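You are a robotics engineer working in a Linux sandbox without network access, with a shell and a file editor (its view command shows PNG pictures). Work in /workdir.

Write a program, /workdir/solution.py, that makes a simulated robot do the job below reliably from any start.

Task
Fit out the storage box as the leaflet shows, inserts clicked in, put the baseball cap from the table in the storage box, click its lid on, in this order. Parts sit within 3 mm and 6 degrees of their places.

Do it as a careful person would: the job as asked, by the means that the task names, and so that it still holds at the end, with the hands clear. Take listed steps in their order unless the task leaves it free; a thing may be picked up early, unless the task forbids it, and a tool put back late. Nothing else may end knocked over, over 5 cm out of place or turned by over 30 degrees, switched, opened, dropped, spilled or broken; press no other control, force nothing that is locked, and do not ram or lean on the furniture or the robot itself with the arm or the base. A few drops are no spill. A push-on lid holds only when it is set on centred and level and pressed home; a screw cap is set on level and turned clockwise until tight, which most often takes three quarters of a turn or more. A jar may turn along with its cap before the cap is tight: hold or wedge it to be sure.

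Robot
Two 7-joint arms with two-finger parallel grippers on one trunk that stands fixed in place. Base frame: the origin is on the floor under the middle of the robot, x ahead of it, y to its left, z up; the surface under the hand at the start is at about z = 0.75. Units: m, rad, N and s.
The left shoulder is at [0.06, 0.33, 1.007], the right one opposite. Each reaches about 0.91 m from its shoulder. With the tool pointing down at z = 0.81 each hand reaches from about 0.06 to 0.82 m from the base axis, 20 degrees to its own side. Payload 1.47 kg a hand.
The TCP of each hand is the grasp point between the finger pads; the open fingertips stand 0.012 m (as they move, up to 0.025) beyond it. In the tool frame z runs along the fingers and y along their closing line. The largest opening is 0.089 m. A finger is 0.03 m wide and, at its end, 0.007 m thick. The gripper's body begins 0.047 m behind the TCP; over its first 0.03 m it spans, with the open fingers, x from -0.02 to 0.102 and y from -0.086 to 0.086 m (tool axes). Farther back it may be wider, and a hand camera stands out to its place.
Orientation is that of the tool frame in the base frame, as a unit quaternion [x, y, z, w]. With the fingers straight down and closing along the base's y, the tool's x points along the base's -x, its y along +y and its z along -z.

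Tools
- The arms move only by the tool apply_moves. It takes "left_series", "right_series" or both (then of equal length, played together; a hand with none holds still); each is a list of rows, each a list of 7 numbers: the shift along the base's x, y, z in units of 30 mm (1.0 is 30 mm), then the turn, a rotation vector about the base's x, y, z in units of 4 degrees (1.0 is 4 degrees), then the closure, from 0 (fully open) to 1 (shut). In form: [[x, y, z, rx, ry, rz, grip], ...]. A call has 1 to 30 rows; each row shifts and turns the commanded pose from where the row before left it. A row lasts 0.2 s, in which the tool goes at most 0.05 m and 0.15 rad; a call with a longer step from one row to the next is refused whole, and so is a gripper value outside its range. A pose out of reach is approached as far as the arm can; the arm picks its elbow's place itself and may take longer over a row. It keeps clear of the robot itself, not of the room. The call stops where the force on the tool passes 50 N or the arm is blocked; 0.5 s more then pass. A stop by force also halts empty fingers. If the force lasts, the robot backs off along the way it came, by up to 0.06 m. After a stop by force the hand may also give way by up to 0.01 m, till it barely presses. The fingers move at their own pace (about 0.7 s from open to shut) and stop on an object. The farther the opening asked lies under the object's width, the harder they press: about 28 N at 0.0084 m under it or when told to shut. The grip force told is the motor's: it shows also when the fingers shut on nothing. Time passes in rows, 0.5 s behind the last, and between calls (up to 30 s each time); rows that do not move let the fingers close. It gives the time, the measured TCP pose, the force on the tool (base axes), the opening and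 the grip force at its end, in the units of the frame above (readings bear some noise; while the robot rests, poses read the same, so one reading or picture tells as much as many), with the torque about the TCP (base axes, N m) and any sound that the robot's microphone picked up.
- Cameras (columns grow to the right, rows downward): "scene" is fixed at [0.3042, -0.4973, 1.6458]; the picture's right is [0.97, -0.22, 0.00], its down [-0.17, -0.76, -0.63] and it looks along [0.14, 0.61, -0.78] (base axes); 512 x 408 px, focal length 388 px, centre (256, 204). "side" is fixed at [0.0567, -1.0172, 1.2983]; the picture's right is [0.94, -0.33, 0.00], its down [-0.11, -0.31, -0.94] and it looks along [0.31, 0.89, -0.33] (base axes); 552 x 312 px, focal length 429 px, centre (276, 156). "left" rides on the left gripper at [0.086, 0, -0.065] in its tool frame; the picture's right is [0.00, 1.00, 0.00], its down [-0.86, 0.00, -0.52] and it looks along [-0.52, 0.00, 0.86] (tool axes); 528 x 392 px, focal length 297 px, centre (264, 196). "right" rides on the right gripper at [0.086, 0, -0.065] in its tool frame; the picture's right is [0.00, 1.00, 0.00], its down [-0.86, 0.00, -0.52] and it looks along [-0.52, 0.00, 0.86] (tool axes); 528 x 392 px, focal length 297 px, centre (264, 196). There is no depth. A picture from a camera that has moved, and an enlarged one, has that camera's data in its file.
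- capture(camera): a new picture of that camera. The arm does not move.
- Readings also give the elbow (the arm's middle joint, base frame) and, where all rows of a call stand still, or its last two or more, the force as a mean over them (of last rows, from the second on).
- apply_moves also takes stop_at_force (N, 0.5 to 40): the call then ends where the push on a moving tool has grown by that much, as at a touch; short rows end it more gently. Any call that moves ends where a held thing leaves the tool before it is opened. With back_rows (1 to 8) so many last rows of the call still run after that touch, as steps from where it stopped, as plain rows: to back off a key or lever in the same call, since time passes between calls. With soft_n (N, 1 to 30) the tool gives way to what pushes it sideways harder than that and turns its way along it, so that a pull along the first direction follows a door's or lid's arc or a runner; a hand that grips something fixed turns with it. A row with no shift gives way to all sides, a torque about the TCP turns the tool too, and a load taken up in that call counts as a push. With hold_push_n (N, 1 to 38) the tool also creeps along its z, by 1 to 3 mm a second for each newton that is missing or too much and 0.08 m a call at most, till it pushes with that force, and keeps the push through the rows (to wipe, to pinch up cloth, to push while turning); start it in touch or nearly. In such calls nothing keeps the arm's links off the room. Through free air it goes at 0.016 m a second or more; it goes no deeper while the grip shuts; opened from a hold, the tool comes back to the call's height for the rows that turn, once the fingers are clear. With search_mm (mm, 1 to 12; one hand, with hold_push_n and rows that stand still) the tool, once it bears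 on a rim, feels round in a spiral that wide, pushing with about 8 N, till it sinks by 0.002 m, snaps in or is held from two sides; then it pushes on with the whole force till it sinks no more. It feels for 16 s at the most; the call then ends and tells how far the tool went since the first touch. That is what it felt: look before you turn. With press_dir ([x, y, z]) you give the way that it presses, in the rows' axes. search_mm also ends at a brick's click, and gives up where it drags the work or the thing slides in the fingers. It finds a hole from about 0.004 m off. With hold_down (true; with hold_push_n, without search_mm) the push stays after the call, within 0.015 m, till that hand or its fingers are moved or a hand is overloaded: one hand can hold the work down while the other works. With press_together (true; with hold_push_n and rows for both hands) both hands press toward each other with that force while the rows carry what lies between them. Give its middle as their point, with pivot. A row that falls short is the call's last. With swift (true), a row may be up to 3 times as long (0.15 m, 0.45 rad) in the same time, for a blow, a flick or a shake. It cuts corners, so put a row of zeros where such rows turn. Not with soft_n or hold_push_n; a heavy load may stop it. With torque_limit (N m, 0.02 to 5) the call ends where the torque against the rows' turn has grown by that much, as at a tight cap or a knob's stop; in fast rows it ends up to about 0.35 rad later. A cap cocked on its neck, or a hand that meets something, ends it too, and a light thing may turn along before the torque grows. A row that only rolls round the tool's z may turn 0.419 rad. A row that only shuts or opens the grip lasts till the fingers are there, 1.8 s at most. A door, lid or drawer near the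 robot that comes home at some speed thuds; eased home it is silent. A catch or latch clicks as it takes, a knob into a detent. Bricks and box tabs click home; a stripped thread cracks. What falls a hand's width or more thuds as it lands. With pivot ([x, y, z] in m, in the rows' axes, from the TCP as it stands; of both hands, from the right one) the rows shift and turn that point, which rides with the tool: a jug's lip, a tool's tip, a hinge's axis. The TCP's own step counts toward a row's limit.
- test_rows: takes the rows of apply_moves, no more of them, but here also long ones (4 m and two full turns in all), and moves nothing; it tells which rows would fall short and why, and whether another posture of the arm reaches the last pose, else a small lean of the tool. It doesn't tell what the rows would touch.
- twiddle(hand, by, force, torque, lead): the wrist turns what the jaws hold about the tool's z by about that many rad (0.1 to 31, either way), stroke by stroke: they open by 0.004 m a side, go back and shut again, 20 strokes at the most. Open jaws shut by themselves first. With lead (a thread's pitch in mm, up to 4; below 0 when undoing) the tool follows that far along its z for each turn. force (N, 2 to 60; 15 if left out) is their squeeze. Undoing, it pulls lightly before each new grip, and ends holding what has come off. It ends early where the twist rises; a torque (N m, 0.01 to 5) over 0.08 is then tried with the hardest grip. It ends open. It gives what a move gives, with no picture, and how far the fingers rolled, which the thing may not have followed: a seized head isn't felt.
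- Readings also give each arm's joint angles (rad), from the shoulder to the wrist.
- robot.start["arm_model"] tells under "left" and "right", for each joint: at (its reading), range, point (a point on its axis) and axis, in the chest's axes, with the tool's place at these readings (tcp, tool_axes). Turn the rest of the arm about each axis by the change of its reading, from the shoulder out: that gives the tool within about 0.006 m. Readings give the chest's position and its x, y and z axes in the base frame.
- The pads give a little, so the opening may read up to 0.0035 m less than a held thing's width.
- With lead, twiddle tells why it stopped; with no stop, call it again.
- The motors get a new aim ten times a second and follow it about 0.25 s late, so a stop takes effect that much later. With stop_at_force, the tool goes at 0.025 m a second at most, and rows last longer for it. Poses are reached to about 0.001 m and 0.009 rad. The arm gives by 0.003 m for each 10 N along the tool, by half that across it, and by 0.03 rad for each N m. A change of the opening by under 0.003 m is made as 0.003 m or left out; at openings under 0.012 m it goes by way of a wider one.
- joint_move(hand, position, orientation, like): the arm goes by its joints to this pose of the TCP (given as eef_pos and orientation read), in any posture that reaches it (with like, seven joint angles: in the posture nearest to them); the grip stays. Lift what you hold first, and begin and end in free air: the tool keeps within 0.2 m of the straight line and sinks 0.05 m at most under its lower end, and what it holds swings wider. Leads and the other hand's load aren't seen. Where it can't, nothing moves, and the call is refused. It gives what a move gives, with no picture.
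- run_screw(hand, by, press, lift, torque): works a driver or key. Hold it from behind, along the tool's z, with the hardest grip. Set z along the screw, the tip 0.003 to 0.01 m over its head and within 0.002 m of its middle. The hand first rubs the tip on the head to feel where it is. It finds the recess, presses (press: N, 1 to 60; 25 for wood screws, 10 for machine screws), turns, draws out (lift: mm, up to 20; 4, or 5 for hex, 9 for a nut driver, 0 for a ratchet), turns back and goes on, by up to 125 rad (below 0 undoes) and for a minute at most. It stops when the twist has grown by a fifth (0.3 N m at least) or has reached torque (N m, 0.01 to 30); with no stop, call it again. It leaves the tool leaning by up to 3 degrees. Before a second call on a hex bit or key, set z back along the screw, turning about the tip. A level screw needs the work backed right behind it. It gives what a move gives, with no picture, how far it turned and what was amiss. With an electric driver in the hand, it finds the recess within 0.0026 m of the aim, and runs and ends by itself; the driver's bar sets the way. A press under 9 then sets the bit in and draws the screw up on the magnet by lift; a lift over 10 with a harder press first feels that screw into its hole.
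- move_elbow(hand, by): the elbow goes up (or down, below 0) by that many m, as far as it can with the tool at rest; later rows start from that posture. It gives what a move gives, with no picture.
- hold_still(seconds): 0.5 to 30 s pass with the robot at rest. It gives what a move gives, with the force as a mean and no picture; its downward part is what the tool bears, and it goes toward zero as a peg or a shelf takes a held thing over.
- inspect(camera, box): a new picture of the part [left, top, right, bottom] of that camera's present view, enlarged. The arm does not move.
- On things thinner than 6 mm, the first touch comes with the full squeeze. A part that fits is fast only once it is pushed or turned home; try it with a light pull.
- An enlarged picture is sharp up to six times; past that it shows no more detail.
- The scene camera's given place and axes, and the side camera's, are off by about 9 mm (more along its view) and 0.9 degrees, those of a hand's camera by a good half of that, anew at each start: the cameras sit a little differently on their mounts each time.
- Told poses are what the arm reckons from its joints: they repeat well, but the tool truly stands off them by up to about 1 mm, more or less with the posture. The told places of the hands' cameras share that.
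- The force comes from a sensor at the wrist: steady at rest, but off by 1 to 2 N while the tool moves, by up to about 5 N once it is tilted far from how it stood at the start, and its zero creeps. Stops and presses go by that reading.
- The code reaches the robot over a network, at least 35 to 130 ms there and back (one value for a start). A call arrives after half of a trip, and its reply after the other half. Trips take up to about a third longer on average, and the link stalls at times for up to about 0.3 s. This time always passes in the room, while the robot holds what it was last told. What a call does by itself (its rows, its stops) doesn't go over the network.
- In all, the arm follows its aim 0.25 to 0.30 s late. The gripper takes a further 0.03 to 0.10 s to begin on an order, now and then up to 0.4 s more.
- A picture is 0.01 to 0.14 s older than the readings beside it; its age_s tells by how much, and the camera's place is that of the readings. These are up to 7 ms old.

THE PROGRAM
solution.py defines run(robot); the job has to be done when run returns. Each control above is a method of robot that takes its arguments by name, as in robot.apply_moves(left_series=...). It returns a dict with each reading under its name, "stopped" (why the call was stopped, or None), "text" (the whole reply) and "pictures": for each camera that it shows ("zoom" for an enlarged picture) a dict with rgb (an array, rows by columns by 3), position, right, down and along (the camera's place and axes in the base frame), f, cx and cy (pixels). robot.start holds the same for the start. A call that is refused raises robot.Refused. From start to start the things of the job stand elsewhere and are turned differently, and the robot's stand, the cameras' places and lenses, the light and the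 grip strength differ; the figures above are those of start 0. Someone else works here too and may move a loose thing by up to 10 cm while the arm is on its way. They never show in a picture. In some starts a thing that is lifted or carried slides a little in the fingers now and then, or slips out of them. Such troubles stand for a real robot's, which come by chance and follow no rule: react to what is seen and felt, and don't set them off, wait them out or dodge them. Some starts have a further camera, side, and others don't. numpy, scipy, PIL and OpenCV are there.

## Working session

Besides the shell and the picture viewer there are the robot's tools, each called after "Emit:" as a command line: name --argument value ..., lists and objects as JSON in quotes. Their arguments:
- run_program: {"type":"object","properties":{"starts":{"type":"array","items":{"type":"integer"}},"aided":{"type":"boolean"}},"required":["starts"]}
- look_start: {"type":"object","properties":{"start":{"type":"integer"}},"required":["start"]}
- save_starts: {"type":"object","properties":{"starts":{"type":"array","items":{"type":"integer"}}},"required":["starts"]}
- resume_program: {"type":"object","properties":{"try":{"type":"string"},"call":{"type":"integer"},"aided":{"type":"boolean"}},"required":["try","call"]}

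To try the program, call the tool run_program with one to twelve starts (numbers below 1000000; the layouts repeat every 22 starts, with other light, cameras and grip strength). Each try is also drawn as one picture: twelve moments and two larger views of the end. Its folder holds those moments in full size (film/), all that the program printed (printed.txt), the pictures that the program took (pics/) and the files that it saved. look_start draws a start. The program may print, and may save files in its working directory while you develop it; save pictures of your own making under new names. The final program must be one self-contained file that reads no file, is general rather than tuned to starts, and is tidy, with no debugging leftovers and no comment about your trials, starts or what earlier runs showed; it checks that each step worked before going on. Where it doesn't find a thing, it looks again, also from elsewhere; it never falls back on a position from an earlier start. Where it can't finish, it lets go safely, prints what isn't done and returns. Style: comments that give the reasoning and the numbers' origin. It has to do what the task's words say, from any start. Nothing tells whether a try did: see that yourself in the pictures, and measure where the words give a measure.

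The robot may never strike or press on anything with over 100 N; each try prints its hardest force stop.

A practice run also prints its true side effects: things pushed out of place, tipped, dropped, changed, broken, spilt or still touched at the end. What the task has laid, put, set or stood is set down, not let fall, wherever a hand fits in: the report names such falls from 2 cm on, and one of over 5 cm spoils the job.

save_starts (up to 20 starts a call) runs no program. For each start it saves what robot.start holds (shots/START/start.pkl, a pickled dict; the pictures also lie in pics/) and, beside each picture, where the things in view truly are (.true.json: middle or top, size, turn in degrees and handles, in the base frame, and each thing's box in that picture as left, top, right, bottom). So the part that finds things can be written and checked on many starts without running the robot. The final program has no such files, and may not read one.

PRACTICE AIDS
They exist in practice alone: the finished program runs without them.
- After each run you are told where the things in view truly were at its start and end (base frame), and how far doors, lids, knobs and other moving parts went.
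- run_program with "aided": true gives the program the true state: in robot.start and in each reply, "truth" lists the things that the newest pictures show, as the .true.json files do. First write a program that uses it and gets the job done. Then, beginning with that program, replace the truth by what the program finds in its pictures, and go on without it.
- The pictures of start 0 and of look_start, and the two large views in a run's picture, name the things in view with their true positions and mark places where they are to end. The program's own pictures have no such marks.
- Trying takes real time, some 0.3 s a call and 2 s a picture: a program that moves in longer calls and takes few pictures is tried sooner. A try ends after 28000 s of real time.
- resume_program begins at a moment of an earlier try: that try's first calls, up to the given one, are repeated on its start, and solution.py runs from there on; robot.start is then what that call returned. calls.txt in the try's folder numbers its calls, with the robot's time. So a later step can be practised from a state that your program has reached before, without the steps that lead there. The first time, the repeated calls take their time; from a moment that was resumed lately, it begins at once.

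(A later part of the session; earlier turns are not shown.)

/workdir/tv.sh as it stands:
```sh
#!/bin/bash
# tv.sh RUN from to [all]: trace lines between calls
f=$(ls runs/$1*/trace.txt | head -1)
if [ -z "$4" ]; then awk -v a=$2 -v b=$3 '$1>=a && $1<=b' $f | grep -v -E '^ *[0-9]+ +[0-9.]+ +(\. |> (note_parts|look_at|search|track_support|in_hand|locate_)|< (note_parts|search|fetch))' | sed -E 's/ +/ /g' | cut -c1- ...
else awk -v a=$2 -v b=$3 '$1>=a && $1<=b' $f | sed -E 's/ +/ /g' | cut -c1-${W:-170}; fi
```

Emit:
resume_program --try "037_start0" --call 470 --aided true

```text
start 0: the program ran to its end; ended at 952 s after 168 calls; force stops 0; side effects: none; picture: runs/038_start0/film.png
truly, at the start (base frame, m): storage box middle [0.652, 0.4, 0.8], turned -90.0 degrees; crown support middle [0.503, 0.096, 0.779], turned -41.0 degrees; brim rest middle [0.39, -0.218, 0.768], turned 0.0 degrees; cedar ring middle [0.386, -0.114, 0.766], turned -89.0 degrees; drying capsule middle [0.552, -0.114, 0.768], turned 98.0 degrees; cedar ring middle [0.467, -0.126, 0.766], turned -17.0 degrees; drying capsule middle [0.509, -0.277, 0.76], turned 45.0 degrees; baseball cap middle [0.766, 0.153, 0.766], its own corners [[0.63, 0.236, 0.754], [0.63, 0.09, 0.758], [0.843, 0.073, 0.77], [0.841, 0.204, 0.754]], 72% lying open; storage box top [0.652, 0.4, 0.753], turned -90.0 degrees; box lid middle [0.598, 0.713, 0.758], turned -92.0 degrees; cap storage board middle [0.455, 0.012, 0.754], turned -89.0 degrees
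truly, at the end (base frame, m): storage box middle [0.677, 0.395, 0.8], turned -90.0 degrees; crown support middle [0.678, 0.395, 0.774], turned -90.0 degrees; brim rest middle [0.58, 0.394, 0.765], turned -90.0 degrees; cedar ring middle [0.686, 0.395, 0.763], turned -29.0 degrees; drying capsule middle [0.642, 0.395, 0.77], turned -119.0 degrees; cedar ring middle [0.77, 0.396, 0.763], turned 28.0 degrees; drying capsule middle [0.728, 0.395, 0.77], turned -103.0 degrees; baseball cap middle [0.691, 0.401, 0.792], its own corners [[0.544, 0.435, 0.771], [0.596, 0.303, 0.755], [0.792, 0.38, 0.78], [0.732, 0.437, 0.787]], 55% lying open; storage box top [0.677, 0.395, 0.753], turned -90.0 degrees; box lid middle [0.663, 0.395, 0.854], turned -89.0 degrees; cap brush middle [0.609, -0.528, 0.766], turned -62.0 degrees; lint roller roll middle [0.622, -0.707, 0.776], turned to 0.0 degrees (shut 0.0, open 360.0); lint roller middle [0.615, -0.758, 0.776], turned 82.0 degrees
truly, parts that move: lint roller roll turns from 0 (shut) to 360 (open) degrees: 0 at the start, 0 to 0 on the way, 0 at the end
.6614 0.3949 0.8862] 0.0 [0.663, 0.395, 0.854] -89.0 2 [0.841, 0.867] [0.677, 0.395, 0.8] -90.0
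lid rise 0 0 0.00392486757270882
shift [0.6611 0.3948 0.9058] 0.0 [0.663, 0.395, 0.854] -89.0 2 [0.841, 0.867] [0.677, 0.395, 0.8] -90.0
open_to [0.6612 0.3948 0.9056] 0.0 [0.663, 0.395, 0.854] -89.0 2 [0.841, 0.867] [0.677, 0.395, 0.8] -90.0
shift [0.6612 0.3949 0.9602] 0.0 [0.663, 0.395, 0.854] -89.0 2 [0.841, 0.867] [0.677, 0.395, 0.8] -90.0
move [0.6612 0.3352 0.9155] 0.0 [0.663, 0.395, 0.854] -89.0 2 [0.841, 0.867] [0.677, 0.395, 0.8] -90.0
move [0.6615 0.3355 0.9004] 0.0 [0.663, 0.395, 0.854] -89.0 2 [0.841, 0.867] [0.677, 0.395, 0.8] -90.0
shift [0.6619 0.3347 0.8862] 0.0 [0.663, 0.395, 0.854] -89.0 2 [0.841, 0.867] [0.677, 0.395, 0.8] -90.0
shift [0.6619 0.3347 0.8861] 0.0 [0.663, 0.395, 0.854] -89.0 2 [0.841, 0.867] [0.677, 0.395, 0.8] -90.0
shift [0.662  0.3347 0.8862] 0.0 [0.663, 0.395, 0.854] -89.0 2 [0.841, 0.867] [0.677, 0.395, 0.8] -90.0
lid rise 0.06 0 0.00392486757270882
shift [0.662  0.3347 0.9063] 0.0 [0.663, 0.395, 0.854] -89.0 2 [0.841, 0.867] [0.677, 0.395, 0.8] -90.0
open_to [0.6621 0.3348 0.9059] 0.0 [0.663, 0.395, 0.854] -89.0 2 [0.841, 0.867] [0.677, 0.395, 0.8] -90.0
shift [0.6618 0.3347 0.96  ] 0.0 [0.663, 0.395, 0.854] -89.0 2 [0.841, 0.867] [0.677, 0.395, 0.8] -90.0
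move [0.6601 0.4551 0.9164] 0.0 [0.663, 0.395, 0.854] -89.0 2 [0.841, 0.867] [0.677, 0.395, 0.8] -90.0
move [0.6617 0.4552 0.901 ] 0.0 [0.663, 0.395, 0.854] -89.0 2 [0.841, 0.867] [0.677, 0.395, 0.8] -90.0
shift [0.6619 0.4554 0.8859] 0.0 [0.663, 0.395, 0.854] -89.0 2 [0.841, 0.867] [0.677, 0.395, 0.8] -90.0
shift [0.662  0.4554 0.8858] 0.0 [0.663, 0.395, 0.854] -89.0 2 [0.841, 0.867] [0.677, 0.395, 0.8] -90.0
shift [0.661  0.4555 0.8859] 0.0 [0.663, 0.395, 0.854] -89.0 2 [0.841, 0.867] [0.677, 0.395, 0.8] -90.0
lid rise -0.06 0 0.003624867572708853
shift [0.6609 0.4557 0.9058] 0.0 [0.663, 0.395, 0.854] -89.0 2 [0.841, 0.867] [0.677, 0.395, 0.8] -90.0
open_to [0.661  0.4555 0.9056] 0.0 [0.663, 0.395, 0.854] -89.0 2 [0.841, 0.867] [0.677, 0.395, 0.8] -90.0
shift [0.6608 0.4554 0.96  ] 0.0 [0.663, 0.395, 0.854] -89.0 2 [0.841, 0.867] [0.677, 0.395, 0.8] -90.0
lid: the left arm has no posture for a pose it needs
open_to [0.6609 0.4553 0.9602] 0.006 [0.663, 0.395, 0.854] -89.0 2 [0.841, 0.867] [0.677, 0.395, 0.8] -90.0
open_to [0.6609 0.4553 0.9602] 0.0888 [0.663, 0.395, 0.854] -89.0 2 [0.841, 0.867] [0.677, 0.395, 0.8] -90.0
lid: the lid is nowhere to be seen
Not done: lid
```

```bash
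cd /workdir
for r in runs/0{24,25,26,27,28,29,30,31,32,33,34,35,36,37,38}*; do echo $r $(stat -c %y $r/calls.txt | cut -c6-19) $(stat -c %y $r/solution.py | cut -c12-19) $(wc -l < $r/calls.txt) $(tail -1 $r/calls.txt); done; W=150 ./tv.sh 038 500 560 | grep PRINT | cut -c1-150 | head -24
```

```text
runs/024_start1 01-01 00:00:00 20:12:20 416 416 606.2 s apply_moves
runs/025_start1 01-01 00:00:00 21:03:13 373 373 506.6 s apply_moves
runs/025_start2 01-01 00:00:00 21:03:13 607 607 903.4 s apply_moves
runs/025_start5 01-01 00:00:00 21:03:13 480 480 673.3 s apply_moves
runs/025_start9 01-01 00:00:00 21:03:14 279 279 403.3 s apply_moves
runs/026_start2 01-01 00:00:00 22:34:13 611 611 909.3 s inspect
runs/027_start2 01-01 00:00:00 23:46:35 641 641 948.2 s inspect
runs/028_start9 01-01 00:00:00 00:02:54 394 394 569.8 s apply_moves
runs/029_start9 01-01 00:00:00 01:01:50 219 219 323.4 s apply_moves
runs/030_start9 01-01 00:00:00 01:06:36 221 221 327.6 s apply_moves
runs/031_start9 01-01 00:00:00 01:10:58 431 431 660.1 s apply_moves
runs/032_start9 01-01 00:00:00 02:32:13 379 379 530.8 s apply_moves
runs/033_start9 01-01 00:00:00 03:26:11 409 409 595.0 s apply_moves
runs/034_start9 01-01 00:00:00 03:44:08 414 414 609.4 s apply_moves
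runs/035_start9 01-01 00:00:00 04:04:35 416 416 608.6 s apply_moves
runs/036_start9 01-01 00:00:00 04:18:42 419 419 615.0 s capture
runs/037_start0 01-01 00:00:00 04:39:34 664 664 1037.4 s apply_moves
runs/037_start1 01-01 00:00:00 04:39:33 645 645 964.7 s apply_moves
runs/037_start2 01-01 00:00:00 04:39:34 103 103 138.2 s apply_moves
runs/037_start3 01-01 00:00:00 04:39:34 567 567 895.2 s apply_moves
runs/038_start0 01-01 00:00:00 06:16:14 638 638 952.1 s apply_moves
 501 793.0 PRINT lid pinch 0.012
 507 807.0 PRINT move [0.4392 0.4647 0.9796] 0.0076 [0.59, 0.395, 0.948] -90.0 9 [0.906, 0.99] [0.66, 0.395, 0.8] -90.0
 507 807.0 PRINT lid carried 0.0076
 509 809.2 PRINT move [0.4386 0.465 0.921 ] 0.0076 [0.59, 0.395, 0.89] -90.0 9 [0.849, 0.93] [0.66, 0.395, 0.8] -90.0
 511 813.0 PRINT shift [0.4393 0.4649 0.8518] 0.0096 [0.592, 0.394, 0.853] -90.0 2 [0.84, 0.867] [0.66, 0.395, 0.8] -90.0
 513 814.3 PRINT open_to [0.4387 0.4644 0.8499] 0.0548 [0.592, 0.394, 0.853] -90.0 2 [0.838, 0.867] [0.66, 0.395, 0.8] -90.0
 515 815.6 PRINT move [0.439 0.4656 0.8447] 0.0548 [0.592, 0.394, 0.853] -90.0 2 [0.838, 0.867] [0.66, 0.395, 0.8] -90.0
 517 816.6 PRINT open_to [0.439 0.4655 0.8448] 0.0548 [0.592, 0.394, 0.853] -90.0 2 [0.838, 0.867] [0.66, 0.395, 0.8] -90.0
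 519 819.8 PRINT shift [0.3773 0.4884 0.845 ] 0.0548 [0.592, 0.394, 0.853] -90.0 2 [0.838, 0.867] [0.66, 0.395, 0.8] -90.0
 528 832.9 PRINT move [0.6017 0.3952 0.9151] 0.06 [0.592, 0.394, 0.853] -90.0 2 [0.838, 0.867] [0.66, 0.395, 0.8] -90.0
 530 834.7 PRINT move [0.6011 0.3951 0.8978] 0.06 [0.592, 0.394, 0.853] -90.0 2 [0.838, 0.867] [0.66, 0.395, 0.8] -90.0
 532 837.9 PRINT shift [0.6019 0.3949 0.8848] 0.06 [0.592, 0.394, 0.853] -90.0 2 [0.838, 0.867] [0.66, 0.395, 0.8] -90.0
 534 839.2 PRINT shift [0.602 0.3949 0.8846] 0.06 [0.592, 0.394, 0.853] -90.0 2 [0.838, 0.867] [0.66, 0.395, 0.8] -90.0
 536 840.3 PRINT shift [0.6011 0.3947 0.885 ] 0.06 [0.592, 0.394, 0.853] -90.0 2 [0.838, 0.867] [0.66, 0.395, 0.8] -90.0
 538 841.2 PRINT shift [0.6011 0.3948 0.8848] 0.06 [0.592, 0.394, 0.853] -90.0 2 [0.838, 0.867] [0.66, 0.395, 0.8] -90.0
 540 845.2 PRINT shift [0.6729 0.3952 0.8852] 0.0604 [0.663, 0.395, 0.854] -89.0 2 [0.841, 0.867] [0.677, 0.395, 0.8] -90.0
 542 846.5 PRINT shift [0.673 0.3946 0.9125] 0.06 [0.663, 0.395, 0.854] -89.0 2 [0.841, 0.867] [0.677, 0.395, 0.8] -90.0
 544 848.1 PRINT open_to [0.6733 0.3946 0.9128] 0.0 [0.663, 0.395, 0.854] -89.0 2 [0.841, 0.867] [0.677, 0.395, 0.8] -90.0
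 546 849.6 PRINT move [0.6623 0.3954 0.9164] 0.0 [0.663, 0.395, 0.854] -89.0 2 [0.841, 0.867] [0.677, 0.395, 0.8] -90.0
 548 851.4 PRINT move [0.6616 0.3947 0.9 ] 0.0 [0.663, 0.395, 0.854] -89.0 2 [0.841, 0.867] [0.677, 0.395, 0.8] -90.0
 550 854.5 PRINT shift [0.6613 0.3948 0.8862] 0.0 [0.663, 0.395, 0.854] -89.0 2 [0.841, 0.867] [0.677, 0.395, 0.8] -90.0
 552 855.8 PRINT shift [0.6613 0.3949 0.8861] 0.0 [0.663, 0.395, 0.854] -89.0 2 [0.841, 0.867] [0.677, 0.395, 0.8] -90.0
 554 856.8 PRINT shift [0.6614 0.3949 0.8862] 0.0 [0.663, 0.395, 0.854] -89.0 2 [0.841, 0.867] [0.677, 0.395, 0.8] -90.0
 554 856.8 PRINT lid rise 0 0 0.00392486757270882
```

```bash
cd /workdir; ls; wc -l src/*.py; cat build.py
```

```text
ba.npy
ba.py
build.py
col.py
crop.py
dev.py
dev2.py
exp
fing.npy
fing.py
kin.py
lay.py
lib0.py
mont.py
off.py
peg.py
pics
pr.py
runs
shots
solution.py
src
src_v1
src_v2
start0
t1.py
t10.py
t11.py
t12.py
t13.py
t14.py
t15.py
t16.py
t17.py
t18.py
t2.py
t3.py
t4.py
t5.py
t6.py
t7.py
t8.py
t9.py
tv.sh
v
vis0.py
  409 src/a_base.py
  309 src/b_find.py
  271 src/c_arm.py
  288 src/d_plan.py
  586 src/e_job.py
 1863 total
# build.py            -> final; build.py dev [run step] [patch.py] -> with trace wrapper (resuming at that step of that run)
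import sys,glob,pickle
s=''.join(open(f).read() for f in sorted(glob.glob('/workdir/src/*.py')))
a=sys.argv[1:]
if a:
    for p in [x for x in a if x.endswith('.py')]: s+='\n'+open(p).read();a.remove(p)
    s+=open('/workdir/dev2.py').read()
if len(a)>1:
    st=pickle.load(open(glob.glob(f'/workdir/runs/{a[1]}*/log.pkl')[0],'rb'))['states'][int(a[2])]
    s+='\nRESUME=%r\n'%(st,);print('resume at call',st[1])
open('/workdir/solution.py','w').write(s)
compile(s,'solution.py','exec')
```

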